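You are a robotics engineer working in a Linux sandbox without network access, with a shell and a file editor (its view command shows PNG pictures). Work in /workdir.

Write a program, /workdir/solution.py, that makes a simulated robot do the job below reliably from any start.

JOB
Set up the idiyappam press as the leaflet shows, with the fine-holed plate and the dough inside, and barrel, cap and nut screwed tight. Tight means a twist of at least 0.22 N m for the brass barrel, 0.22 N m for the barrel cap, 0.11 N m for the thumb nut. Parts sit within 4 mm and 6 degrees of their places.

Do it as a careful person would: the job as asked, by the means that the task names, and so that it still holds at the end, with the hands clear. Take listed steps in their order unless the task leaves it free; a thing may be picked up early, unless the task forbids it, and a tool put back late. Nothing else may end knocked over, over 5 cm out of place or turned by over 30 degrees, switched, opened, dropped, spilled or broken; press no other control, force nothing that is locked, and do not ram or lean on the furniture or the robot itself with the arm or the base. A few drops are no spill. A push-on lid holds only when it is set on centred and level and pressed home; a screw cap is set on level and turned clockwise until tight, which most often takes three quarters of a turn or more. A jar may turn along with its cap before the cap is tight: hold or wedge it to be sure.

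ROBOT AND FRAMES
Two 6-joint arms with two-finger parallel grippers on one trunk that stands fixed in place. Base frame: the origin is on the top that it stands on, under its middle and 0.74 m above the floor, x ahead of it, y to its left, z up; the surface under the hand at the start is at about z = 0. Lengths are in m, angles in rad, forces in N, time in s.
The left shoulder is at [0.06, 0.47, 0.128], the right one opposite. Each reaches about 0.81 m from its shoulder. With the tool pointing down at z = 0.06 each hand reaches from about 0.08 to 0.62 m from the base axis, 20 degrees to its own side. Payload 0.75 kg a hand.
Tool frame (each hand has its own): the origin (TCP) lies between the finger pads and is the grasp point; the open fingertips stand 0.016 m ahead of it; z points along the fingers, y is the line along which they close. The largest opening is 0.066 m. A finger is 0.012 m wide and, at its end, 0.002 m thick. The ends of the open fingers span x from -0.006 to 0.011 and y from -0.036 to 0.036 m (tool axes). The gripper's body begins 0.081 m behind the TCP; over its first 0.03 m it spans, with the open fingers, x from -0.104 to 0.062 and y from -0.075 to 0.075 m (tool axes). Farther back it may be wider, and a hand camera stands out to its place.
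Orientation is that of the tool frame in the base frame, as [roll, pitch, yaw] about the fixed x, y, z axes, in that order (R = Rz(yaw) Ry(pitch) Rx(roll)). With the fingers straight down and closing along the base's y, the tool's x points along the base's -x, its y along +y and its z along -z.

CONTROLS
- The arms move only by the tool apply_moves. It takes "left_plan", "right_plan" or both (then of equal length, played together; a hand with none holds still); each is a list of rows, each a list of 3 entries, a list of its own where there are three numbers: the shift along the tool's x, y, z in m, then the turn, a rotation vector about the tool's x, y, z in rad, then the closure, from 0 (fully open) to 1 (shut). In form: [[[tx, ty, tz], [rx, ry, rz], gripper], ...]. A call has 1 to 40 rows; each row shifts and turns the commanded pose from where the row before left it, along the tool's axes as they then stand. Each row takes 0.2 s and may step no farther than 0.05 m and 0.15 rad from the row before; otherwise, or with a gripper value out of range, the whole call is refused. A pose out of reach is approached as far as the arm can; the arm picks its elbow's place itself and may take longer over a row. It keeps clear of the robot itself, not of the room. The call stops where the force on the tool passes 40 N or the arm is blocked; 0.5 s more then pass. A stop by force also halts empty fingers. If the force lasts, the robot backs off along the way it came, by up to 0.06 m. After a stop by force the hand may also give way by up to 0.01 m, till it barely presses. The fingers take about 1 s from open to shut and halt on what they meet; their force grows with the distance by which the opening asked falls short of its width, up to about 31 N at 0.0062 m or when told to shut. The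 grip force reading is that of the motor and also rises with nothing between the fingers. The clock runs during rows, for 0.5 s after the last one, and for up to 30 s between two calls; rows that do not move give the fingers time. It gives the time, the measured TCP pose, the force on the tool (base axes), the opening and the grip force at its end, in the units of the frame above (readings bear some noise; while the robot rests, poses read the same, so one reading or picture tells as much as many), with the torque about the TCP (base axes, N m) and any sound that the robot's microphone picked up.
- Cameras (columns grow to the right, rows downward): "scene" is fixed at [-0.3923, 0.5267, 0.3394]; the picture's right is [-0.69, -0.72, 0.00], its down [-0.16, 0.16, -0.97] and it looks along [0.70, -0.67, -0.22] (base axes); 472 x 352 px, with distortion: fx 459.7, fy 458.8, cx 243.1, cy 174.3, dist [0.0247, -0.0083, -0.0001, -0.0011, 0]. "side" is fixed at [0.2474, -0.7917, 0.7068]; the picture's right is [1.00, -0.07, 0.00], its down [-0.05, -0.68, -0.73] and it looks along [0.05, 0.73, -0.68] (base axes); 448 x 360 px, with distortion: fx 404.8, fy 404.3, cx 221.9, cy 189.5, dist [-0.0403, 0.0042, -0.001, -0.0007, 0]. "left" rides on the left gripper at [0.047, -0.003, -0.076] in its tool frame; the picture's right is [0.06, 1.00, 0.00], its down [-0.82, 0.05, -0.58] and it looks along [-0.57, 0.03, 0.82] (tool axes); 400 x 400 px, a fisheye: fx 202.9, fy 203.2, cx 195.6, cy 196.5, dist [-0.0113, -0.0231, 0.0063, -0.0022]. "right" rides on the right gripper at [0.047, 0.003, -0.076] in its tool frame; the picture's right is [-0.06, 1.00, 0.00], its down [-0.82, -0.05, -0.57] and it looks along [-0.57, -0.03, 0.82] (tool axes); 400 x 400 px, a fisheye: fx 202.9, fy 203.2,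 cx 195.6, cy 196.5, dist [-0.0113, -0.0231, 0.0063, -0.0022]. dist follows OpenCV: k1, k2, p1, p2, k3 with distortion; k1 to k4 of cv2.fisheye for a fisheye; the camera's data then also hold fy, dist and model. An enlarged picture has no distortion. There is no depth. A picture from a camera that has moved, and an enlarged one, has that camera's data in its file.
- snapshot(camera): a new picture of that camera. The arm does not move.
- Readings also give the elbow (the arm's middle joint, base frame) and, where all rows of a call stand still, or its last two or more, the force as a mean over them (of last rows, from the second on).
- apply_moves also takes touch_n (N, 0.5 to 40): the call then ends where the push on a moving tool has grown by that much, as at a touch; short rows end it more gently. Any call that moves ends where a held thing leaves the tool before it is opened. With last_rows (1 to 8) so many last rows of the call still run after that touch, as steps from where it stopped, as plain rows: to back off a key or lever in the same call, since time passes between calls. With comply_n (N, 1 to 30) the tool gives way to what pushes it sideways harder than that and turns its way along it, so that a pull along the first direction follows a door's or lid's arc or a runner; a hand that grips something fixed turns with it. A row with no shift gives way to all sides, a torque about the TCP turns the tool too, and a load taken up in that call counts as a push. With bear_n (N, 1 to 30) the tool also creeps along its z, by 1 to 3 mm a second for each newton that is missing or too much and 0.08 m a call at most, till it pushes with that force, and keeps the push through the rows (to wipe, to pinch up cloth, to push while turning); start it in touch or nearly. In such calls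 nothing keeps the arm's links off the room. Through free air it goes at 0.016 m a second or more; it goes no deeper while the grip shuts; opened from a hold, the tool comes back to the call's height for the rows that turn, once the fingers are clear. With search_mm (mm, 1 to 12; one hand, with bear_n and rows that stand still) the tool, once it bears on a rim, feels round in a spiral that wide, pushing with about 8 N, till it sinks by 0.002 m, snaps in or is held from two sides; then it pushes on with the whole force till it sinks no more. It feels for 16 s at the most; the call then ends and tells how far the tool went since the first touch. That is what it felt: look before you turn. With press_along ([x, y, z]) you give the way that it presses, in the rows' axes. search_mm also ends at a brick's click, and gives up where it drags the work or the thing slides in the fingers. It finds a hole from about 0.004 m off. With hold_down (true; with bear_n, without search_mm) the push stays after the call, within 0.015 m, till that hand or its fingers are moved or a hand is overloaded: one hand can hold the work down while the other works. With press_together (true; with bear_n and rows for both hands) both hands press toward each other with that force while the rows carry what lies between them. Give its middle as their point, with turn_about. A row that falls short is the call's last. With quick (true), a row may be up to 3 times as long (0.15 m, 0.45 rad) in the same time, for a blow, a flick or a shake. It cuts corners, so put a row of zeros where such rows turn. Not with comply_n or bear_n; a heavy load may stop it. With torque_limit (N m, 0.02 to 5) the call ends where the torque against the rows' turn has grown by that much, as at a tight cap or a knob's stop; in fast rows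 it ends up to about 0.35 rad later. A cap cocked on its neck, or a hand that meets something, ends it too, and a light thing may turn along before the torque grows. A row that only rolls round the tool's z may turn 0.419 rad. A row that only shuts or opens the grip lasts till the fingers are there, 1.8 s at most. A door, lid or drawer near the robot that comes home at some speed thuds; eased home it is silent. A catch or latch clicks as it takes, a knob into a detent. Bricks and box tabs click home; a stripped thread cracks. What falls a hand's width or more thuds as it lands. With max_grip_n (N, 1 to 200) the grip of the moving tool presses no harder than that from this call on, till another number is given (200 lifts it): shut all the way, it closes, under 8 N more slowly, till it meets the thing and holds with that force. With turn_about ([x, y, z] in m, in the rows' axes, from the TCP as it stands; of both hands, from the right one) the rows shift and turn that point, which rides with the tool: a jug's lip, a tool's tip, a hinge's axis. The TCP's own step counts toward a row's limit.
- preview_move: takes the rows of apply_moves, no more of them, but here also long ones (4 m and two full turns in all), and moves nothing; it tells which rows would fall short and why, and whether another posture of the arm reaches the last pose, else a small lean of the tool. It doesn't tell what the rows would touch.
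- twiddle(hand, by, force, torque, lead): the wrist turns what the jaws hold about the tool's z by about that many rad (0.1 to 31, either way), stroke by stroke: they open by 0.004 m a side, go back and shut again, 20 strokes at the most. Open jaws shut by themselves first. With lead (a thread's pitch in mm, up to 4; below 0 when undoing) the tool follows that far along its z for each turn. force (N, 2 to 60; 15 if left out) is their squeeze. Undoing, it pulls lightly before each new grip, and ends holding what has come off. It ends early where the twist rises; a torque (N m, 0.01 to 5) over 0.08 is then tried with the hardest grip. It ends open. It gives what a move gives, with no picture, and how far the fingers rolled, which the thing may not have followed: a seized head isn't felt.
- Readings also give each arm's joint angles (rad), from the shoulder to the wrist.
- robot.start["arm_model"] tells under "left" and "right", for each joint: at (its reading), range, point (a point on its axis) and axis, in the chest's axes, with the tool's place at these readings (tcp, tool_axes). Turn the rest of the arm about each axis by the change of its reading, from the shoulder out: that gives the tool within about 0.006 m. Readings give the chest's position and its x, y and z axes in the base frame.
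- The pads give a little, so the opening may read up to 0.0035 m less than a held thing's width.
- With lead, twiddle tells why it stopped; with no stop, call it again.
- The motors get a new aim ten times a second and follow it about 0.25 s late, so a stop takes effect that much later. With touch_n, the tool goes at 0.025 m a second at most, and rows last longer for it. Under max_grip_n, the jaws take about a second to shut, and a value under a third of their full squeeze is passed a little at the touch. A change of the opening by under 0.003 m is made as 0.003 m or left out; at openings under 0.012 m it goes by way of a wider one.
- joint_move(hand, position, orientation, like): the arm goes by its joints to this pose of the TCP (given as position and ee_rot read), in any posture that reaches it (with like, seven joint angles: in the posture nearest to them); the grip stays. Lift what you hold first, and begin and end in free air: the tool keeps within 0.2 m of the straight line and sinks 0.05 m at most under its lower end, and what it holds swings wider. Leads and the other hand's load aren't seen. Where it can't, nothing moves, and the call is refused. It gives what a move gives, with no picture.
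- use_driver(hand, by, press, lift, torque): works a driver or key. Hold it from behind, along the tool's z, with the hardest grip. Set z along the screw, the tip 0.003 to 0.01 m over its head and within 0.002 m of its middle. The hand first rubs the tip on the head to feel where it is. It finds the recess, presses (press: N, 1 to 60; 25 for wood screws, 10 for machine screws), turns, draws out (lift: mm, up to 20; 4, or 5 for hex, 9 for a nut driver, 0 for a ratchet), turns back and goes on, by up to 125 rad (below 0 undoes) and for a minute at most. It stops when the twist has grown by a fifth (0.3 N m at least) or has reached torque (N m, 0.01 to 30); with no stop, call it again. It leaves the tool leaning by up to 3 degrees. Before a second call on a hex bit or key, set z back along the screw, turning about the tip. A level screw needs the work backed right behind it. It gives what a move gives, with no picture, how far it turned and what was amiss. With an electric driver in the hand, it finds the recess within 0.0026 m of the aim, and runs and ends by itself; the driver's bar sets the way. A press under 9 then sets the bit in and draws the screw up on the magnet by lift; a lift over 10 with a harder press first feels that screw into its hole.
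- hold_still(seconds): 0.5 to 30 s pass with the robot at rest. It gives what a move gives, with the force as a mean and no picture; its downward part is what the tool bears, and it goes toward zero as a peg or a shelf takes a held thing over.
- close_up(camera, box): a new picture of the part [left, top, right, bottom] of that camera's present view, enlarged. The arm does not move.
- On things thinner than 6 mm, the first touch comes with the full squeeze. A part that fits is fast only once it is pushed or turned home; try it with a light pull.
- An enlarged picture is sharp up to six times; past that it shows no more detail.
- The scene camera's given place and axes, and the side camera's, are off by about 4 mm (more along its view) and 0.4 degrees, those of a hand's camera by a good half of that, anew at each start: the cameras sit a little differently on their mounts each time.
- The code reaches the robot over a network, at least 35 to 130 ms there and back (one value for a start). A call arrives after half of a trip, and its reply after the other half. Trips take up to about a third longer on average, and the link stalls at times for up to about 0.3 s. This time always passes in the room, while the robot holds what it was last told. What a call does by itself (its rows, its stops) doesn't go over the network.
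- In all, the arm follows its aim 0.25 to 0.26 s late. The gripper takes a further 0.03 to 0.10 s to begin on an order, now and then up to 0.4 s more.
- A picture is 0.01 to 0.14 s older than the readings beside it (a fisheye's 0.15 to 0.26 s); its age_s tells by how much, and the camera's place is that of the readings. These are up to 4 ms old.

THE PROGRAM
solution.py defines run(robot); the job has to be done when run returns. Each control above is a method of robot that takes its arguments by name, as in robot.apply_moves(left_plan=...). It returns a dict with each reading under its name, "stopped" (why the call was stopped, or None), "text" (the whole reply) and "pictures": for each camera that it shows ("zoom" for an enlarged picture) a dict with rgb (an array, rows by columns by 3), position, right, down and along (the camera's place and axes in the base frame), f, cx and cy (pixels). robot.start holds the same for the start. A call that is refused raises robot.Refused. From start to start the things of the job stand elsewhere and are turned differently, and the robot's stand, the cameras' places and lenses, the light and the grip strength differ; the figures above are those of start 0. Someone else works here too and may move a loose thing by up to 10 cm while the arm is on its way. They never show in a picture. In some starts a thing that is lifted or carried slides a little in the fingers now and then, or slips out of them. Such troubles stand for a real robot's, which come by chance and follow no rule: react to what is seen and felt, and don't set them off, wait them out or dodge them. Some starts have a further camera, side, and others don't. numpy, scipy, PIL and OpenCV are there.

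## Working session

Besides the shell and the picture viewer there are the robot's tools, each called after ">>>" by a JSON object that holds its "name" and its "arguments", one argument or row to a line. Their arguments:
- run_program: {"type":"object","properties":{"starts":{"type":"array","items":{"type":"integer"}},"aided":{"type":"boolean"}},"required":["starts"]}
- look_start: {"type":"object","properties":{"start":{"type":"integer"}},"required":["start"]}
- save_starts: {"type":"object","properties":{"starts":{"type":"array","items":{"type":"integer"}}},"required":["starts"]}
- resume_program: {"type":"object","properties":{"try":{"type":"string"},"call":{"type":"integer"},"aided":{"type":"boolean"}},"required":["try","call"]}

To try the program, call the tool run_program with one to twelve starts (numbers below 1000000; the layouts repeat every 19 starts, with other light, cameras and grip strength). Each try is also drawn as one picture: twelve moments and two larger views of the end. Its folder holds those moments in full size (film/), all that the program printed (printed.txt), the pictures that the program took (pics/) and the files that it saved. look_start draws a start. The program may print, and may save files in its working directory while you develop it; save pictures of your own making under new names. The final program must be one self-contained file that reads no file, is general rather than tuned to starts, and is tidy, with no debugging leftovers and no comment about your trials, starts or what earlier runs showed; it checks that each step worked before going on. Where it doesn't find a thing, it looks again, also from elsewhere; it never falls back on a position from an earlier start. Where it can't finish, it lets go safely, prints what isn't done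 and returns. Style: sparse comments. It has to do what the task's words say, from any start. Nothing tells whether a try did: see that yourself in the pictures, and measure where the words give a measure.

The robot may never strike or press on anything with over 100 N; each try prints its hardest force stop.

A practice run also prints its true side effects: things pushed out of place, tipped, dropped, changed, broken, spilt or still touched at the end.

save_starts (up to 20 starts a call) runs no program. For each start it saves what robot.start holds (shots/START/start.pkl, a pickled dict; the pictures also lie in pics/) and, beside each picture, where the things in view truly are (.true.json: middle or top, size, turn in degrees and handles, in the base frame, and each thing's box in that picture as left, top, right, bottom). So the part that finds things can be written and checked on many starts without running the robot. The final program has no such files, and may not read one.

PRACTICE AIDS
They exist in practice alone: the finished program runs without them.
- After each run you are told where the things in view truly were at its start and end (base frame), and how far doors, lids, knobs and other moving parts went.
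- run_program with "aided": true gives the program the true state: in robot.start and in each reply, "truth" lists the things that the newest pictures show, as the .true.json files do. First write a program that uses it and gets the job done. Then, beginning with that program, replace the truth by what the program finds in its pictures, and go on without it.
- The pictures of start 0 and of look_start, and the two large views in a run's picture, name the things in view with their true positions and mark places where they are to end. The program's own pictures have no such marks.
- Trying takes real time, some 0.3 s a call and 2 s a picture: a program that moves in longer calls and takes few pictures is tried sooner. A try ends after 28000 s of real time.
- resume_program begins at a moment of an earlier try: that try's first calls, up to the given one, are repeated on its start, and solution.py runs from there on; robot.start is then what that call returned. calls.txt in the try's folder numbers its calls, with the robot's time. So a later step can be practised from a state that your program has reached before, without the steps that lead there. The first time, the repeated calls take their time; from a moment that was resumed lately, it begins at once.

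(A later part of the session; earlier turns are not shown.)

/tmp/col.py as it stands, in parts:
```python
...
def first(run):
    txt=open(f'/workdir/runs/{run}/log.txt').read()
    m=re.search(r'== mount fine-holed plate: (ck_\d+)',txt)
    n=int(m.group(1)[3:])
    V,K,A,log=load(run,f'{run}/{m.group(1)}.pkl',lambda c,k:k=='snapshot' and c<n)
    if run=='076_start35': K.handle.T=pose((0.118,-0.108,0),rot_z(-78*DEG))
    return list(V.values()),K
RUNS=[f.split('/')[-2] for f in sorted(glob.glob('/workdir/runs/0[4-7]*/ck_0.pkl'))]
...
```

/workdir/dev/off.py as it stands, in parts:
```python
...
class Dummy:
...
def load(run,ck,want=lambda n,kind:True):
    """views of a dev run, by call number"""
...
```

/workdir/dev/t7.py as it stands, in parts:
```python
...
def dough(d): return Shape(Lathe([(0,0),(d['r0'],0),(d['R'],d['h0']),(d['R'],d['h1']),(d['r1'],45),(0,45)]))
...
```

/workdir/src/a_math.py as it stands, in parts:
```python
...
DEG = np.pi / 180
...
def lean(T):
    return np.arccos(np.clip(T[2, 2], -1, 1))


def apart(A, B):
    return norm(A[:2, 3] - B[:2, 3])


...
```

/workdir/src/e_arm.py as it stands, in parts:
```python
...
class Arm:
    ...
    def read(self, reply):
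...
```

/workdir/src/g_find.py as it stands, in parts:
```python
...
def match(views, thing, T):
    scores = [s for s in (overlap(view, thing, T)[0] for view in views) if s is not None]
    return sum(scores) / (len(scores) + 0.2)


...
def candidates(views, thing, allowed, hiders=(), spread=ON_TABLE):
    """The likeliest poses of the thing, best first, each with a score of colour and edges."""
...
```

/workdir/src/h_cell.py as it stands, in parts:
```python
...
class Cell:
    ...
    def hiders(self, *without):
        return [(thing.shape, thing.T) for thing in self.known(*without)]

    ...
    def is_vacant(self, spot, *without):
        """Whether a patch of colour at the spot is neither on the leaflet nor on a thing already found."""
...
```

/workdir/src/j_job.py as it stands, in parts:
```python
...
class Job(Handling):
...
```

```bash
cd /workdir; cat > /tmp/di.py <<'E'
exec(open('/tmp/col.py').read().split("if __name__")[0])
def show(run,V,K0):
    J=Job(Dummy(pickle.load(open('/workdir/shots/0/start.pkl','rb')))); K=J.kit
    for t,t0 in zip(K.things,K0.things): t.T=t0.T
    K.dough.T=K.saucer.T=None; out=[]
    for t in (K.dish,K.saucer,K.dough):
        c=candidates(V,t,lambda s:J.is_vacant(s,t),J.hiders(t))[:2]
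        out.append(t.name[-6:]+' '+' '.join(f'{s:.2f}(m{match(V,t,T):.2f} s{match(V,K.saucer,T):.2f} d{0 if K0.saucer.T is None else apart(T,K0.saucer.T)*1e3:.0f} L{lean(T)/DEG:.0f})' for s,T in c))
    print(run[4:],' | '.join(out),flush=True)
V,K,A,log=load('080_start86','080_start86/ck_251.pkl',lambda c,k:k=='snapshot' and 266<c<285); show('    fallen',list(V.values()),K)
for run in RUNS[-36::2]+['080_start86']: show(run,*first(run))
E
python3 /tmp/di.py
```

```text
fallen saucer 0.41(m0.54 s0.18 d167 L0) 0.29(m0.30 s0.28 d42 L0) | saucer 0.66(m0.67 s0.67 d3 L0) 0.36(m0.57 s0.57 d251 L0) | dough 0.48(m0.63 s0.38 d26 L0) 0.54(m0.67 s0.44 d31 L90)
start44 saucer 0.59(m0.56 s0.49 d0 L0) 0.27(m0.31 s0.25 d38 L0) | saucer 0.58(m0.49 s0.49 d1 L0) 0.56(m0.51 s0.51 d3 L0) | dough 0.34(m0.39 s0.29 d30 L0) 0.30(m0.30 s0.28 d33 L0)
start49 saucer 0.56(m0.52 s0.53 d0 L0) 0.20(m0.26 s0.21 d283 L0) | saucer 0.58(m0.53 s0.53 d2 L0) 0.58(m0.53 s0.53 d1 L0) | dough 0.45(m0.33 s0.54 d3 L0) 0.37(m0.40 s0.36 d17 L90)
start53 saucer 0.60(m0.54 s0.47 d0 L0) 0.31(m0.42 s0.39 d125 L0) | saucer 0.56(m0.47 s0.47 d0 L0) 0.55(m0.47 s0.47 d0 L0) | dough 0.29(m0.29 s0.24 d35 L0) 0.36(m0.34 s0.29 d24 L90)
start58 saucer 0.67(m0.68 s0.53 d0 L0) 0.67(m0.68 s0.53 d0 L0) | saucer 0.46(m0.68 s0.68 d621 L0) 0.46(m0.68 s0.68 d621 L0) | dough 0.53(m0.50 s0.53 d2 L0) 0.53(m0.50 s0.53 d2 L0)
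start62 saucer 0.56(m0.52 s0.54 d0 L0) 0.28(m0.38 s0.48 d371 L0) | saucer 0.57(m0.54 s0.54 d0 L0) 0.57(m0.54 s0.54 d0 L0) | dough 0.26(m0.28 s0.22 d39 L0) 0.33(m0.38 s0.38 d28 L90)
start67 saucer 0.56(m0.53 s0.60 d0 L0) 0.56(m0.53 s0.60 d0 L0) | saucer 0.62(m0.60 s0.60 d1 L0) 0.62(m0.60 s0.60 d0 L0) | dough 0.34(m0.49 s0.51 d380 L0) 0.35(m0.47 s0.35 d19 L90)
start25 saucer 0.30(m0.38 s0.29 d0 L0) 0.25(m0.40 s0.28 d0 L0) | saucer 0.41(m0.63 s0.63 d0 L0) 0.31(m0.48 s0.48 d0 L0) | dough 0.45(m0.60 s0.28 d0 L0) 0.41(m0.51 s0.30 d0 L90)
start31 saucer 0.56(m0.49 s0.46 d0 L0) 0.26(m0.39 s0.24 d564 L0) | saucer 0.35(m0.52 s0.52 d53 L0) 0.35(m0.54 s0.54 d276 L0) | dough 0.36(m0.43 s0.33 d39 L90) 0.28(m0.36 s0.38 d35 L0)
start36 saucer 0.68(m0.66 s0.62 d0 L0) 0.68(m0.66 s0.62 d0 L0) | saucer 0.68(m0.62 s0.62 d0 L0) 0.47(m0.70 s0.70 d586 L0) | dough 0.49(m0.40 s0.62 d2 L0) 0.38(m0.40 s0.49 d30 L90)
start43 saucer 0.53(m0.52 s0.52 d0 L0) 0.29(m0.37 s0.45 d360 L0) | saucer 0.51(m0.52 s0.52 d1 L0) 0.31(m0.47 s0.47 d179 L0) | dough 0.42(m0.60 s0.49 d393 L0) 0.31(m0.33 s0.25 d34 L0)
start61 saucer 0.71(m0.75 s0.53 d0 L0) 0.25(m0.27 s0.49 d309 L0) | saucer 0.63(m0.53 s0.53 d0 L0) 0.63(m0.53 s0.53 d0 L0) | dough 0.57(m0.52 s0.53 d2 L0) 0.42(m0.57 s0.51 d341 L0)
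start75 saucer 0.68(m0.68 s0.58 d0 L0) 0.19(m0.24 s0.57 d299 L0) | saucer 0.65(m0.58 s0.58 d0 L0) 0.44(m0.70 s0.70 d581 L0) | dough 0.57(m0.60 s0.58 d1 L0) 0.41(m0.48 s0.42 d24 L90)
start110 saucer 0.60(m0.58 s0.54 d0 L0) 0.60(m0.57 s0.54 d0 L0) | saucer 0.58(m0.54 s0.54 d0 L0) 0.58(m0.54 s0.54 d0 L0) | dough 0.32(m0.41 s0.54 d323 L0) 0.34(m0.43 s0.41 d28 L90)
start28 saucer 0.67(m0.64 s0.59 d0 L0) 0.67(m0.64 s0.59 d0 L0) | saucer 0.67(m0.59 s0.59 d0 L0) 0.66(m0.59 s0.59 d0 L0) | dough 0.35(m0.44 s0.51 d436 L0) 0.41(m0.55 s0.51 d395 L90)
start35 saucer 0.66(m0.63 s0.54 d0 L0) 0.65(m0.62 s0.54 d2 L0) | saucer 0.42(m0.60 s0.60 d492 L0) 0.40(m0.57 s0.57 d476 L0) | dough 0.49(m0.43 s0.54 d1 L0) 0.34(m0.40 s0.44 d23 L90)
start46 saucer 0.67(m0.69 s0.55 d0 L0) 0.25(m0.43 s0.22 d405 L0) | saucer 0.41(m0.63 s0.63 d655 L0) 0.39(m0.57 s0.57 d770 L0) | dough 0.49(m0.49 s0.56 d3 L0) 0.49(m0.49 s0.56 d3 L0)
start64 saucer 0.58(m0.56 s0.56 d0 L0) 0.58(m0.56 s0.56 d0 L0) | saucer 0.39(m0.53 s0.53 d283 L0) 0.37(m0.51 s0.51 d129 L0) | dough 0.47(m0.38 s0.56 d3 L0) 0.47(m0.38 s0.56 d3 L0)
start71 saucer 0.59(m0.49 s0.58 d0 L0) 0.59(m0.49 s0.58 d1 L0) | saucer 0.66(m0.58 s0.58 d0 L0) 0.42(m0.66 s0.66 d518 L0) | dough 0.48(m0.38 s0.58 d1 L0) 0.46(m0.38 s0.57 d1 L0)
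start86 saucer 0.56(m0.56 s0.55 d0 L0) 0.55(m0.54 s0.56 d1 L0) | saucer 0.57(m0.56 s0.56 d2 L0) 0.57(m0.56 s0.56 d2 L0) | dough 0.33(m0.47 s0.43 d367 L0) 0.38(m0.48 s0.34 d40 L90)
```

```bash
cd /workdir; wc -l src/*.py; cat src/j_job.py | sed -n 1,420p
```

```text
   123 src/a_math.py
   148 src/b_shapes.py
   122 src/c_things.py
   176 src/d_view.py
   214 src/e_arm.py
   123 src/f_room.py
   237 src/g_find.py
   226 src/h_cell.py
   134 src/i_plan.py
   579 src/j_job.py
  2082 total


# ---------------------------------------------------------------- handling

UPRIGHT = [0.008, 0.008, 0.002, 0.005, 0.005, 0.3]
AT_SEAT = [0.002, 0.002, 0.002, 0.01, 0.01, 0.2]
LEVEL = [0.002, 0.002, 0.0001, 0.001, 0.001, 0.2]
ASKEW = [0.003, 0.003, 0.004, 0.06, 0.06, 0.2]


class Handling(Cell):
    """Taking parts up and putting them down."""

    def top(self):
        return max(part.T[2, 3] + part.length for part in (self.kit.stand, *self.fitted))

    def headroom(self, T):
        """How far a part at T has to rise to be carried over the press; the arm may dip as it changes its way."""
        return self.top() + (0.026 if self.top() < 0.2 else 0.014) - T[2, 3]

    def is_over_press(self, T):
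        return apart(T, self.kit.stand.T) < 0.04 and T[2, 3] > 0.04

    def look_at(self, arm, thing, spread=NEAR_BY, made_of=()):
        """Corrects the thing's pose from a close-up; tells whether it was seen."""
        view = arm.close_up(apply(thing.T, thing.shape.points), 0.012)
        fit = best_fit([view], thing.shape, thing.T, spread, self.hiders(thing, *made_of))
        if fit.quality > thing.least_fit:
            thing.T = fit.T if thing.period else matched(thing, fit.T, thing.T)
        return fit.quality > thing.least_fit

    def see(self, arm, part):
        if not self.look_at(arm, part):
            raise Trouble(f"the {part.name} is not where it was")

    def look_in_hand(self, arm):
        part, shape = arm.load, arm.load.shape
        if part is self.kit.dough:
            part.T = part.T @ spin(heading(arm.tool[:3, 1] @ part.T[:3, :3]) - np.pi / 2)
            shape = Shape((DOUGH, np.diag([1, min((arm.width + MM) / part.width, 1), 1, 1])))
        view = arm.close_up(apply(part.T, shape.points), 0.008)
        fit = best_fit([view], shape, part.T, [0.003, 0.001, 0.003, 0.015, part.sway, 0.05], axes=view.tool[:3, :3])
        if fit.quality > part.least_fit:
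            part.T, arm.in_hand = fit.T, inverse(view.tool) @ fit.T
        return fit.quality > part.least_fit

    def approach(self, arm, part, G, away, opening):
        """Brings the open hand to the grip G, looking at the part on the way."""
        arm.open_to(opening)
        self.travel(arm, backed(part.T @ G, away))
        for distance in (0.4 * away, 0, 0):
            before = part.T
            self.see(arm, part)
            if part is not self.kit.handle:
                G = spin(heading(before[:3, 0] @ part.T[:3, :3])) @ G
            miss = norm(gap(part.T @ G, arm.tool)[:3])
            if distance or miss > 0.005:
                arm.slide(backed(part.T @ G, distance), rest=2)
            elif miss > 1.2 * MM:
                arm.settle(part.T @ G, 1.2 * MM)

    def close_on(self, arm, part):
        arm.shut(part.squeeze)
        if not part.fills(arm.width):
            raise Trouble(f"the {part.name} is not between the fingers")

    def pick(self, arm, part, G):
        on_press = self.is_over_press(part.T)
        self.park(arm.mate)
        self.approach(arm, part, G, part.away if on_press else APPROACH, part.opening)
        self.close_on(arm, part)
        arm.in_hand = inverse(arm.tool) @ part.T
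        arm.in_hand[1, 3] -= apply(arm.in_hand, part.height * UP)[1]
        rested = not on_press and any(abs(lean(rest) - lean(part.T)) < 0.1 for rest in part.rests)
        arm.load, arm.taken_from = part, (part.T, inverse(arm.in_hand)) if rested else None
        lift = max(self.headroom(part.T), 0.015) if on_press else LIFT
        arm.slide(shifted(arm.tool, lift * UP), rest=2)
        self.look_in_hand(arm)

    def let_go(self, arm, away=APPROACH):
        part, arm.load, arm.in_hand = arm.load, None, None
        arm.open_to(part.opening, rest=1)
        arm.slide(backed(arm.tool, away), rest=2)

    def put_down(self, arm, T, G):
        part = arm.load
        goal = T @ G @ arm.in_hand
        goal = pose(T[:3, 3], swing(goal[:3, 2], T[:3, 2]) @ goal[:3, :3])
        self.travel(arm, arm.holding(shifted(goal, LIFT * UP)))
        self.look_in_hand(arm)
        goal = matched(part, goal, part.T)
        arm.slide(arm.holding(shifted(goal, -MM * UP)), step=0.008, rest=2, free=False)
        self.let_go(arm)
        part.T = goal
        self.look_at(arm, part)

    def draw_out(self, part, rooms):
        """Slides a part that no hand can take to an opener place, with the shut fingers pressed just past its top."""
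        ways = [] if self.is_over_press(part.T) else rakes(part, rooms)
        if not ways:
            raise Trouble(f"neither hand can take the {part.name}")
        arm, tool, shift = ways[0]
        self.park(arm.mate)
        arm.open_to(0)
        self.travel(arm, shifted(tool, shift + LIFT * UP))
        self.see(arm, part)
        ways = rakes(part, [self.room(arm, part)])[:12]
        for veer, (_, tool, shift) in itertools.product((0, -0.4, 0.4, -0.8, 0.8), ways):
            past = -0.007 * rot_z(veer) @ unit(shift)
            corners = (shift, LIFT), (0.4 * shift, 0.01), (1.5 * past, 0.007), (1.5 * past, -0.006), (shift, -0.006)
            if arm.is_allowed([shifted(tool, d + z * UP) for d, z in corners]):
                break
        else:
            raise Trouble(f"no fingertip gets down to the {part.name}")
        self.travel(arm, shifted(tool, shift + LIFT * UP))
        arm.slide(shifted(tool, 0.4 * shift + 0.012 * UP), rest=2)
        tool = shifted(tool, past)
        for height in (0.007, 0.002, -0.004):
            before = part.centre()
            self.look_at(arm, part)
            tool = shifted(tool, part.centre() - before)
            arm.slide(shifted(tool, height * UP), step=0.004, rest=2, free=height > 0)
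        arm.trace(line(shifted(tool, -0.004 * UP), shifted(tool, shift - 0.004 * UP), 0.005), rest=1, free=False)
        arm.slide(shifted(tool, shift + LIFT * UP), rest=2)
        if not self.find([arm.close_up(part.centre() + np.outer([0, 1], shift), 2 * part.shape.radius)], part):
            raise Trouble(f"the {part.name} is not seen where it was drawn to")

    def set_aside(self, arm):
        """Puts the load back where it was, or on a free spot; if it doesn't come off the press, it is left there."""
        part, room = arm.load, self.room(arm)
        if self.is_over_press(part.T):
            try:
                arm.slide(shifted(arm.tool, max(self.headroom(part.T), 0) * UP), step=0.005)
            except Trouble:
                return self.let_go(arm, part.away)
        G = inverse(arm.in_hand)
        rest = min(part.rests, key=lambda rest: abs(lean(rest) - lean(part.T)))
        spots = [(T, G) for T in free_places(part, rest, room, around(8))]
        for place in [arm.taken_from] * bool(arm.taken_from) + spots:
            q = arm.reach(place[0] @ place[1])
            if arm.load and q is not None and room.gap(q, part.opening) > 2 * MM:
                with contextlib.suppress(Trouble):
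                    return self.put_down(arm, *place)
            if arm.load and not part.fills(arm.width):
                return None
        raise Trouble(f"there is no place to put the {part.name} down")

    def free_hands(self):
        """Empties both hands without dropping anything and draws them back."""
        for arm in self.arms:
            if arm.load and arm.load.fills(arm.width):
                self.set_aside(arm)
            arm.load = arm.in_hand = None
            if self.kit.stand.T is not None and self.room(arm).gap(arm.q, arm.width) < 0.012:
                arm.open_to(arm.width + 0.02, rest=1)
                for away in (0.025, 0.02, 0.02):
                    with contextlib.suppress(Trouble):
                        arm.slide(backed(arm.tool, away))
            arm.open_to(OPENING)


# ---------------------------------------------------------------- the job

STROKE = 5.2
SQUARE_TOP = 0.014  # above the handle's seat
FEELING = ((0.0065, 95, 15), (0.0015, 19, 9))  # the handle's height, and its turn forth and back in degrees
STEM_HOLD, HANDLE_HOLD = ((-0.003, 0, 0.042), (0, 0.08)), ((-0.064, 0, 0.008), (0, -0.15, -0.3))
LOOKS = np.array([(45, 28, 0), (25, 25, 35), (45, 55, 20), (-60, 0, 0), (10, 20, 50), (0, 60, 40), (20, 20, 0),
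                  (0, 0, 0)]) * MM


class Job(Handling):
    def __init__(self, robot):
        super().__init__(robot)
        self.to_do, self.tight = list(self.kit.parts), []

    def upright_arm(self, T, slack):
        """The arm that works best pointing straight down over the stand at T, or None."""
        costs = {}
        for arm in self.arms:
            R = rot_z(heading(T[:3, 3] - arm.shoulder)) @ DOWN
            qs = [arm.reach(pose(T[:3, 3] + z * UP, R), slack) for z in (0.12, 0.265)]
            if all(q is not None for q in qs):
                costs[arm] = strain(qs[1])
        return min(costs, key=costs.get, default=None)

    def turner(self):
        arm = self.upright_arm(self.kit.stand.T, 0.2)
        if arm is None:
            raise Trouble("no hand reaches over the press")
        return arm

    def roomy(self, shifts, *ignored):
        """Those shifts that the stand has room for, each with a cost."""
        stand = self.kit.stand
        room = self.room(self.arms[0], stand, *self.fitted, *ignored, alone=True)
        for shift in shifts:
            space = min(room.load_gap(stand.shape, T) for T in line(stand.T, shifted(stand.T, shift), 0.02))
            if space > 0.004:
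                yield 20 * norm(shift) + 3 * np.exp(-space / 0.01), shift

    def slide_stand(self, arm, G, shift, guide, held, lift=0.0):
        """Slides the stand by one of its pieces, with the grip G in the guide's frame."""
        self.park(arm.mate)
        self.approach(arm, guide, G, APPROACH, held.opening)
        self.close_on(arm, held)
        self.move_press(shifted(self.kit.stand.T, arm.drag(shift, lift)))
        arm.open_to(held.opening, rest=1)
        arm.slide(backed(arm.tool, APPROACH), rest=2)
        self.look_at_press(arm)

    def place_stand(self):
        """Slides the stand, as little as will do, if no hand can screw the parts on where it is."""
        kit, stand = self.kit, self.kit.stand
        if self.upright_arm(stand.T, 0.2 if self.fitted else 0.8):
            return
        held = next((part for part in (kit.cap, kit.barrel) if part in self.fitted), stand)
        here = holds(held, held.T, self.rooms(held), slant=(30 if held is stand else 60) * DEG)
        grid = np.mgrid[-0.16:0.161:0.008, -0.16:0.161:0.008, 0:1].reshape(3, -1).T
        shifts = [shift for shift in grid if norm(shift) < 0.16 and self.upright_arm(shifted(stand.T, shift), 1.3)]
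        options = [(cost + effort, arm, G, shift) for effort, shift in self.roomy(shifts)
                   for (arm, _), (cost, G) in here.items() if arm.reach(shifted(held.T @ G, shift)) is not None]
        if not options:
            raise Trouble("there is no place for the stand within reach")
        self.slide_stand(*min(options, key=cheapest)[1:], held, held)
        if self.upright_arm(stand.T, 0.5) is None:
            raise Trouble("the stand is still out of reach")

    def make_way(self, part):
        """Lifts a leg and pushes the stand off a part that lies in or by its ring; tells whether that was possible."""
        stand, leg, options = self.kit.stand, self.kit.leg, []
        offset, wanted = (part.centre() - stand.T[:3, 3]) * [1, 1, 0], RING_RADIUS + part.shape.radius + 0.02
        if self.is_over_press(part.T) or norm(offset) > wanted - 0.01:
            return False
        lift = min(apply(part.T, part.shape.points)[:, 2].max() + 0.012, 0.048) if norm(offset) < 0.075 else 0.0
        for turn, veer in itertools.product(around(3) + np.pi / 2, np.linspace(-0.6, 0.6, 7)):
            way = stand.T[:3, :3] @ rot_z(turn + veer)[:, 0]
            if offset @ way < -0.045:
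                continue
            shifts = [(offset @ way - np.sqrt(wanted ** 2 - norm(np.cross(offset, way)) ** 2)) * way]
            for (effort, shift), room in itertools.product(self.roomy(shifts, part), self.rooms(leg)):
                options += [(cost + effort + 4 * veer ** 2, room.arm, G, shift)
                            for cost, G in leg_holds(room, stand.T, turn, shift + lift * UP)]
        if options:
            self.slide_stand(*min(options, key=cheapest)[1:], stand, leg, lift)
        return bool(options)

    def seat(self, part):
        """The part's pose on the press. The handle goes on a quarter turn from there, across the hand at the stem."""
        kit, host = self.kit, part.host
        middle = np.r_[apply(host.T, host.length * UP)[:2], host.T[2, 3] + part.seat - host.seat]
        if part is not kit.handle:
            return pose(middle)
        hold = side_hold(self.room(self.turner().mate, part, kit.plunger, kit.nut, alone=True), kit.cap, *STEM_HOLD)
        return pose(middle, rot_z(hold[0] if hold else 0))

    def fetch(self, part):
        """Gets the part into a hand, held so that it can be put on."""
        for _ in range(6):
            self.place_stand()
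            rooms, T = self.rooms(part), shifted(self.seat(part), (part.drop(part.grip(0, 0)) + 0.003) * UP)
            goals = holds(part, T, rooms, 0.3, part.away, self.headroom(T) + 0.006, part.slant)
            away = part.away if self.is_over_press(part.T) else APPROACH
            hop = next_hop(part, {key: cost for key, (cost, _) in goals.items()}, rooms, away)
            if hop is None:
                if not self.make_way(part):
                    self.draw_out(part, rooms)
                continue
            arm, G, stop = hop
            self.pick(arm, part, G)
            if stop is None:
                return arm
            self.put_down(arm, *stop)
        raise Trouble(f"no good grip was found on the {part.name}")

    def look_at_press(self, arm, host=None):
        """Corrects the poses of the press and of the part on it that is to take the next one."""
        stand = self.kit.stand
        firm = [part for part in self.tight if part is not self.kit.nut]
        press = self.kit.press(firm)
        press.T = pose(stand.T[:3, 3] * [1, 1, 0], rot_z(heading(stand.T[:, 0])))
        self.move_press(press.T)
        if not self.look_at(arm, press, UPRIGHT, [stand, *firm]):
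            raise Trouble("the stand is not where it was")
        self.move_press(press.T)
        if host in self.fitted:
            host.T = stand.T @ pose(host.seat * UP, rot_z(heading(host.T[:3, 0] @ stand.T[:3, :3])))
            self.look_at(arm, host, AT_SEAT)

    def hover(self, arm, part):
        """The best turn of the part on its seat, and a tool pose beside the press from which to see both."""
        room, seat, options = self.room(arm), self.seat(part), []
        turns, sides = (around(2), (-2, 2)) if part is self.kit.handle else (around(24), (-1, 1))
        mouth = 0.025 * circle(1, 0.3) + np.r_[seat[:2, 3], self.top()]
        for (rank, (ahead, beside, back)), side in itertools.product(enumerate(LOOKS), sides):
            ways = []
            for turn in turns:
                tool = arm.holding(seat @ spin(turn))
                above = shifted(tool, self.headroom(seat) * UP)
                look = shifted(backed(above, back), [-ahead, side * beside] @ unit(above[:3, :2].T * [1, 1, 0]))
                qs = [arm.reach(T, 0.05) for T in (tool, above, look)]
                if all(q is not None for q in qs) and np.ptp(qs, axis=0).max() < 1:
                    clear = min(room.hand_gap(T, arm.width) for T in (above, look))
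                    cost = sum(map(strain, qs)) + 0.1 * abs(qs[0][5]) + 3 * np.exp(-clear / 0.006) + 0.5 * rank
                    ways.append((cost, (seat @ spin(turn))[:3, :3], look, qs[2]))
            for cost, R, look, q in sorted(ways, key=cheapest)[:1]:
                options.append((cost + 8 * max(0.7 - arm.sight(q, mouth), 0), R, look))
        if not options:
            raise Trouble(f"the {arm.side} hand cannot bring the {part.name} over the press")
        return min(options, key=cheapest)[1:]

    def lower(self, arm, T, press=0.0):
        """Lowers the load to T in short stages and feels round where it is held up; tells whether it got there."""
        part = arm.load
        drop = part.T[2, 3] - T[2, 3]
        for height in np.linspace(drop, -press, int(abs(drop + press) / 0.004) + 2)[1:]:
            goal, due = arm.holding(shifted(T, height * UP)), T[2, 3] + max(height, 0)
            arm.slide(goal, step=0.002, rest=1, free=False)
            if part.T[2, 3] - due < 2.5 * MM:
                arm.learn(arm.angles(shifted(goal, 0.6 * (arm.tool[2, 3] - goal[2, 3]) * UP)) - arm.offsets, 0.6)
            else:
                arm.feel_round(goal)
                if part.T[2, 3] - due > 4 * MM:
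                    return False
        return True

    def find_square(self, arm, T):
        """Turns the handle till it has dropped over the plunger's square, and back to the middle of its play."""
        way = np.copysign(1, arm.sign * arm.q[5])
        for height, forth, back in FEELING:
            turns = way * DEG * np.r_[np.arange(0, forth, 4), np.linspace(forth, forth - back, 4)]
            arm.trace([arm.holding(shifted(T, height * UP) @ spin(a)) for a in turns], free=False)
            T = T @ spin(turns[-1])
        return T

    def handle_height(self, arm):
        handle = self.kit.handle
        view = arm.close_up(apply(handle.T, handle.shape.points), 0.012)
        fit = best_fit([view], handle.shape, handle.T, ASKEW, self.hiders(handle))
        return handle.T[2, 3] - apply(inverse(fit.T), handle.T[:3, 3])[2]

    def set_nut_on(self, arm, T):
        """A nut that stands on the stem's tip gets down as well, but it takes the plunger and the handle with it."""
        before = self.handle_height(arm)
        self.lower(arm, T)
        for again in (False, True):
            if again:
                arm.feel_round(arm.holding(T))
            self.look_in_hand(arm)
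            if arm.load.T[2, 3] - T[2, 3] + before - self.handle_height(arm) < 3.7 * MM:
                return True
        return False

    def insert(self, arm, part, T):
        """Lowers the part to its seat T, or to the start of its thread; tells whether it got there."""
        if part is self.kit.handle:
            if not self.lower(arm, shifted(T, SQUARE_TOP * UP), 0.004):
                return False
            T = self.find_square(arm, T)
        T = shifted(T, part.drop(inverse(arm.in_hand)) * UP)
        return self.set_nut_on(arm, T) if part is self.kit.nut else self.lower(arm, T, 0 if part.rim else 1.5 * MM)

    def is_seated(self, arm, part, rise):
        """Looks whether the part sits level at its place, that far above its seat."""
        self.look_at_press(arm, part.host)
        place = pose(self.seat(part)[:3, 3] + rise * UP, rot_z(heading(part.T[:, 0])))
        for spread in (ASKEW, LEVEL):
            part.T = place
            if self.look_at(arm, part, spread) and norm(gap(part.T, place)[:3]) < 3.5 * MM and lean(part.T) < 5 * DEG:
                return True
        return False

    def put_on(self, arm, part):
        for _ in range(4):
            R, look = self.hover(arm, part)
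            self.travel(arm, look)
            self.look_in_hand(arm)
            self.look_at_press(arm, part.host)
            T = pose(self.seat(part)[:3, 3], R)
            above, mouth = shifted(T, self.headroom(T) * UP), shifted(T, (self.top() - T[2, 3]) * UP)
            arm.slide(arm.holding(above), step=0.01, rest=2)
            if not self.look_in_hand(arm):
                raise Trouble(f"the {part.name} is not seen between the fingers")
            if self.lower(arm, shifted(mouth, 3 * MM * UP)):
                arm.settle(arm.holding(shifted(mouth, 2 * MM * UP)), 0.6 * MM, 3)
                if self.insert(arm, part, T):
                    T = pose(T[:3, 3] + part.rise * UP, rot_z(heading(part.T[:, 0])))
                    self.let_go(arm, part.away)
                    part.T = T
                    if not self.is_seated(arm, part, part.rise):
                        raise Trouble(f"the {part.name} does not sit at its place")
                    return
            arm.slide(shifted(arm.tool, (above[2, 3] - part.T[2, 3]) * UP), step=0.004)
        raise Trouble(f"the {part.name} does not go down to its place")

    def take_from_above(self, arm, part, wrist):
        """Sets the open fingers round a part on the press, with the wrist rolled that far."""
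        if not self.is_over_press(arm.tool) or lean(arm.tool) < np.pi - 0.1:
            level = rot_z(heading(part.T[:3, 3] - arm.shoulder) - wrist)
            part.T = pose(part.T[:3, 3], level)
            self.approach(arm, part, part.grip(0, 0), part.away, part.opening)
        sag = (part.T @ part.grip(0, 0))[2, 3] + 0.003 - arm.tool[2, 3]
        if sag > MM:
            arm.slide(shifted(arm.tool, sag * UP), rest=1, free=False)
        arm.roll(wrist - arm.sign * arm.q[5], 0.41)
        if not self.look_at(arm, part, AT_SEAT):
            raise Trouble(f"the {part.name} is not seen on the press")
        part.T = pose(part.T[:3, 3], rot_z(heading(-arm.tool[:, 0])))
        arm.settle(part.T @ part.grip(0, 0), 0.8 * MM)
        arm.relax()

    def stroke(self, arm, part, angle, limit):
        """Turns the part clockwise with one grip; gives how far, and whether the twist reached the limit."""
        self.take_from_above(arm, part, -np.sign(angle) * STROKE / 2)
        self.close_on(arm, part)
        start = arm.q[5]
        push = 0.008 if part is not self.kit.nut and angle > 0 else 0
        stopped = arm.roll(angle, 0.14, part.pitch, push, torque_limit=limit)
        tight, turned = stopped and "torque" in str(arm.reply["stopped"]), arm.sign * (arm.q[5] - start)
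        arm.relax()
```

```bash
cd /workdir; sed -n 420,580p src/j_job.py
```

```text
        arm.relax()
        arm.open_to(part.opening)
        if stopped and not tight:
            raise Trouble(f"the {arm.side} hand was stopped while turning the {part.name}")
        return turned, tight

    def screw(self, arm, part, limit):
        """Turns the part down; tells whether the twist met the limit, and met it again at once with a new grip."""
        to_go, stops = (part.rise / part.pitch + 1.5) * 2 * np.pi, 0
        for _ in range(20):
            turned, tight = self.stroke(arm, part, STROKE, limit)
            room_left = part.T[2, 3] - part.host.T[2, 3] - (part.seat - part.host.seat)
            part.T = shifted(part.T, -np.clip(turned * part.pitch / (2 * np.pi), 0, max(room_left, 0)) * UP)
            to_go, stops = to_go - turned, tight + stops * (tight and turned < 0.7)
            if stops > 1 or to_go < 0:
                break
        arm.slide(backed(arm.tool, part.away), rest=2)
        return stops > 1

    def screw_against(self, arm, limit, held, guide, way, G):
        """Turns the nut while the other hand holds a part from the side, with the grip G in the guide's frame."""
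        helper = arm.mate
        if not self.is_over_press(arm.tool):
            self.park(arm)
        guide.T = matched(guide, guide.T, spin(way))
        self.approach(helper, guide, G, APPROACH, held.opening)
        helper.relax()
        self.close_on(helper, held)
        tight = self.screw(arm, self.kit.nut, limit)
        helper.open_to(held.opening, rest=1)
        helper.slide(backed(helper.tool, APPROACH))
        self.park(helper)
        return tight

    def screw_nut(self, arm):
        """The stem is held till the nut has clamped the handle in the middle of its play, and then the handle."""
        kit, torque = self.kit, self.kit.nut.torque
        hold = side_hold(self.room(arm.mate, kit.plunger, alone=True), kit.cap, *STEM_HOLD)
        if hold:
            self.screw_against(arm, 0.7 * torque, kit.plunger, kit.cap, *hold)
        hold = side_hold(self.room(arm.mate, kit.handle, alone=True), kit.handle, *HANDLE_HOLD)
        if not hold:
            raise Trouble("no hand can hold the handle")
        self.turn_handle(arm, hold[0], 6 * DEG)
        return self.screw_against(arm, 1.7 * torque, kit.handle, kit.handle, *hold)

    def tighten(self, part):
        arm = self.turner()
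        self.park(arm.mate)
        if not (self.screw_nut(arm) if part is self.kit.nut else self.screw(arm, part, 1.4 * part.torque)):
            raise Trouble(f"the {part.name} does not get tight")
        if not self.is_seated(arm, part, 0):
            self.stroke(arm, part, -STROKE, 2 * part.torque)
            raise Trouble(f"the {part.name} has jammed on its thread")

    def look_round(self, arm, part, heights=(0,)):
        """Looks for the part at these heights over its seat, turned in any way; tells whether it was seen."""
        middle = self.kit.stand.T[:3, 3] + part.seat * UP
        turns = around(24)[:12] if part is self.kit.handle else [0]
        places = [pose(middle + height * UP, rot_z(turn)) for height in heights for turn in turns]
        view = arm.close_up(np.concatenate([apply(T, part.shape.points) for T in places]), 0.012)
        fit = max((Fit([view], part.shape, T, ASKEW, self.hiders(part), WIDE[1:]) for T in places), key=quality)
        if fit.quality > part.least_fit:
            part.T = fit.T
        return fit.quality > part.least_fit

    def sunk(self):
        """How far the plunger has gone into the dough."""
        return self.kit.stand.T[2, 3] + self.kit.handle.seat - self.kit.handle.T[2, 3]

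    def turn_handle(self, arm, way, within):
        """Turns nut, handle and plunger as one, bearing their weight, till the handle has that heading."""
        kit = self.kit
        if not self.is_over_press(arm.tool):
            self.park(arm.mate)
            self.take_from_above(arm, kit.nut, 0)
            arm.slide(backed(arm.tool, kit.nut.away), rest=2)
        way -= heading(kit.stand.T[:, 0])
        for _ in range(5):
            if not self.look_round(arm, kit.handle):
                raise Trouble("the handle is not seen on the press")
            self.look_at_press(arm, kit.handle)
            off = wrap(heading(kit.handle.T[:, 0]) - heading(kit.stand.T[:, 0]) - way, np.pi)
            if abs(off) < within:
                return
            self.take_from_above(arm, kit.nut, -off / 2)
            self.close_on(arm, kit.nut)
            arm.slide(shifted(arm.tool, max(self.sunk() + MM, 0) * UP), step=0.002, free=False)
            arm.roll(off, 0.08)
            arm.open_to(kit.nut.opening, rest=1)
            arm.slide(backed(arm.tool, kit.nut.away), rest=2)
        raise Trouble("the handle does not turn as it should")

    def line_up_handle(self):
        """Turns the handle to the legs as the leaflet shows, and on by sixths while the plunger sits too deep."""
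        stand, handle = self.kit.stand, self.kit.handle
        nearest = round((heading(handle.T[:, 0]) - heading(stand.T[:, 0])) / (np.pi / 3))
        for sixths in range(nearest, nearest + 6):
            self.turn_handle(self.turner(), heading(stand.T[:, 0]) + sixths * np.pi / 3, 2 * DEG)
            if self.sunk() < 1.1 * MM:
                break

    def mount(self, part):
        if part not in self.fitted:
            if part.T is None:
                raise Trouble(f"the {part.name} is not to be seen")
            self.put_on(self.fetch(part), part)
            self.fitted.append(part)
        if part.torque and part not in self.tight:
            self.tighten(part)
            self.tight.append(part)
        if part is self.kit.nut:
            self.line_up_handle()

    def find_on_press(self, part):
        """Looks for the part at its seat and above it; if it sits well, it counts as put on."""
        arm = self.face(part.centre(self.seat(part)))
        if self.look_round(arm, part, part.rise + np.array([0, 0.008, 0.016])):
            seen = part.T
            if self.is_seated(arm, part, part.rise):
                self.fitted.append(part)
            else:
                part.T = seen

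    def recover(self, part):
        """Frees the hands and looks at everything again; a part that is not on the table may be on the press."""
        handle = self.kit.handle
        self.free_hands()
        at_press = part.T is not None and self.is_over_press(part.T)
        self.take_stock(part if self.calibrated else None)
        if handle in self.fitted:
            self.look_round(self.face(handle.centre()), handle)
        if part not in self.fitted and (at_press or part.T is None):
            self.find_on_press(part)

    def work(self):
        """Mounts the parts in their order. After a trouble it looks at everything again and goes on from there."""
        troubles, tries = (Trouble, self.robot.Refused), 0
        while self.to_do and tries < 5:
            try:
                if tries or not self.calibrated:
                    self.recover(self.to_do[0])
                self.mount(self.to_do[0])
                self.to_do.pop(0)
                tries = 0
            except troubles as trouble:
                print(f"Trouble: {trouble}.")
                tries += 1
        with contextlib.suppress(*troubles):
            self.free_hands()
        for arm in self.arms:
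            with contextlib.suppress(*troubles):
                if arm.load is None:
                    self.park(arm)


def run(robot):
    job = Job(robot)
    job.work()
    print("Not done: " + ", ".join(part.name for part in job.to_do) + "." if job.to_do else "The press is set up.")
```

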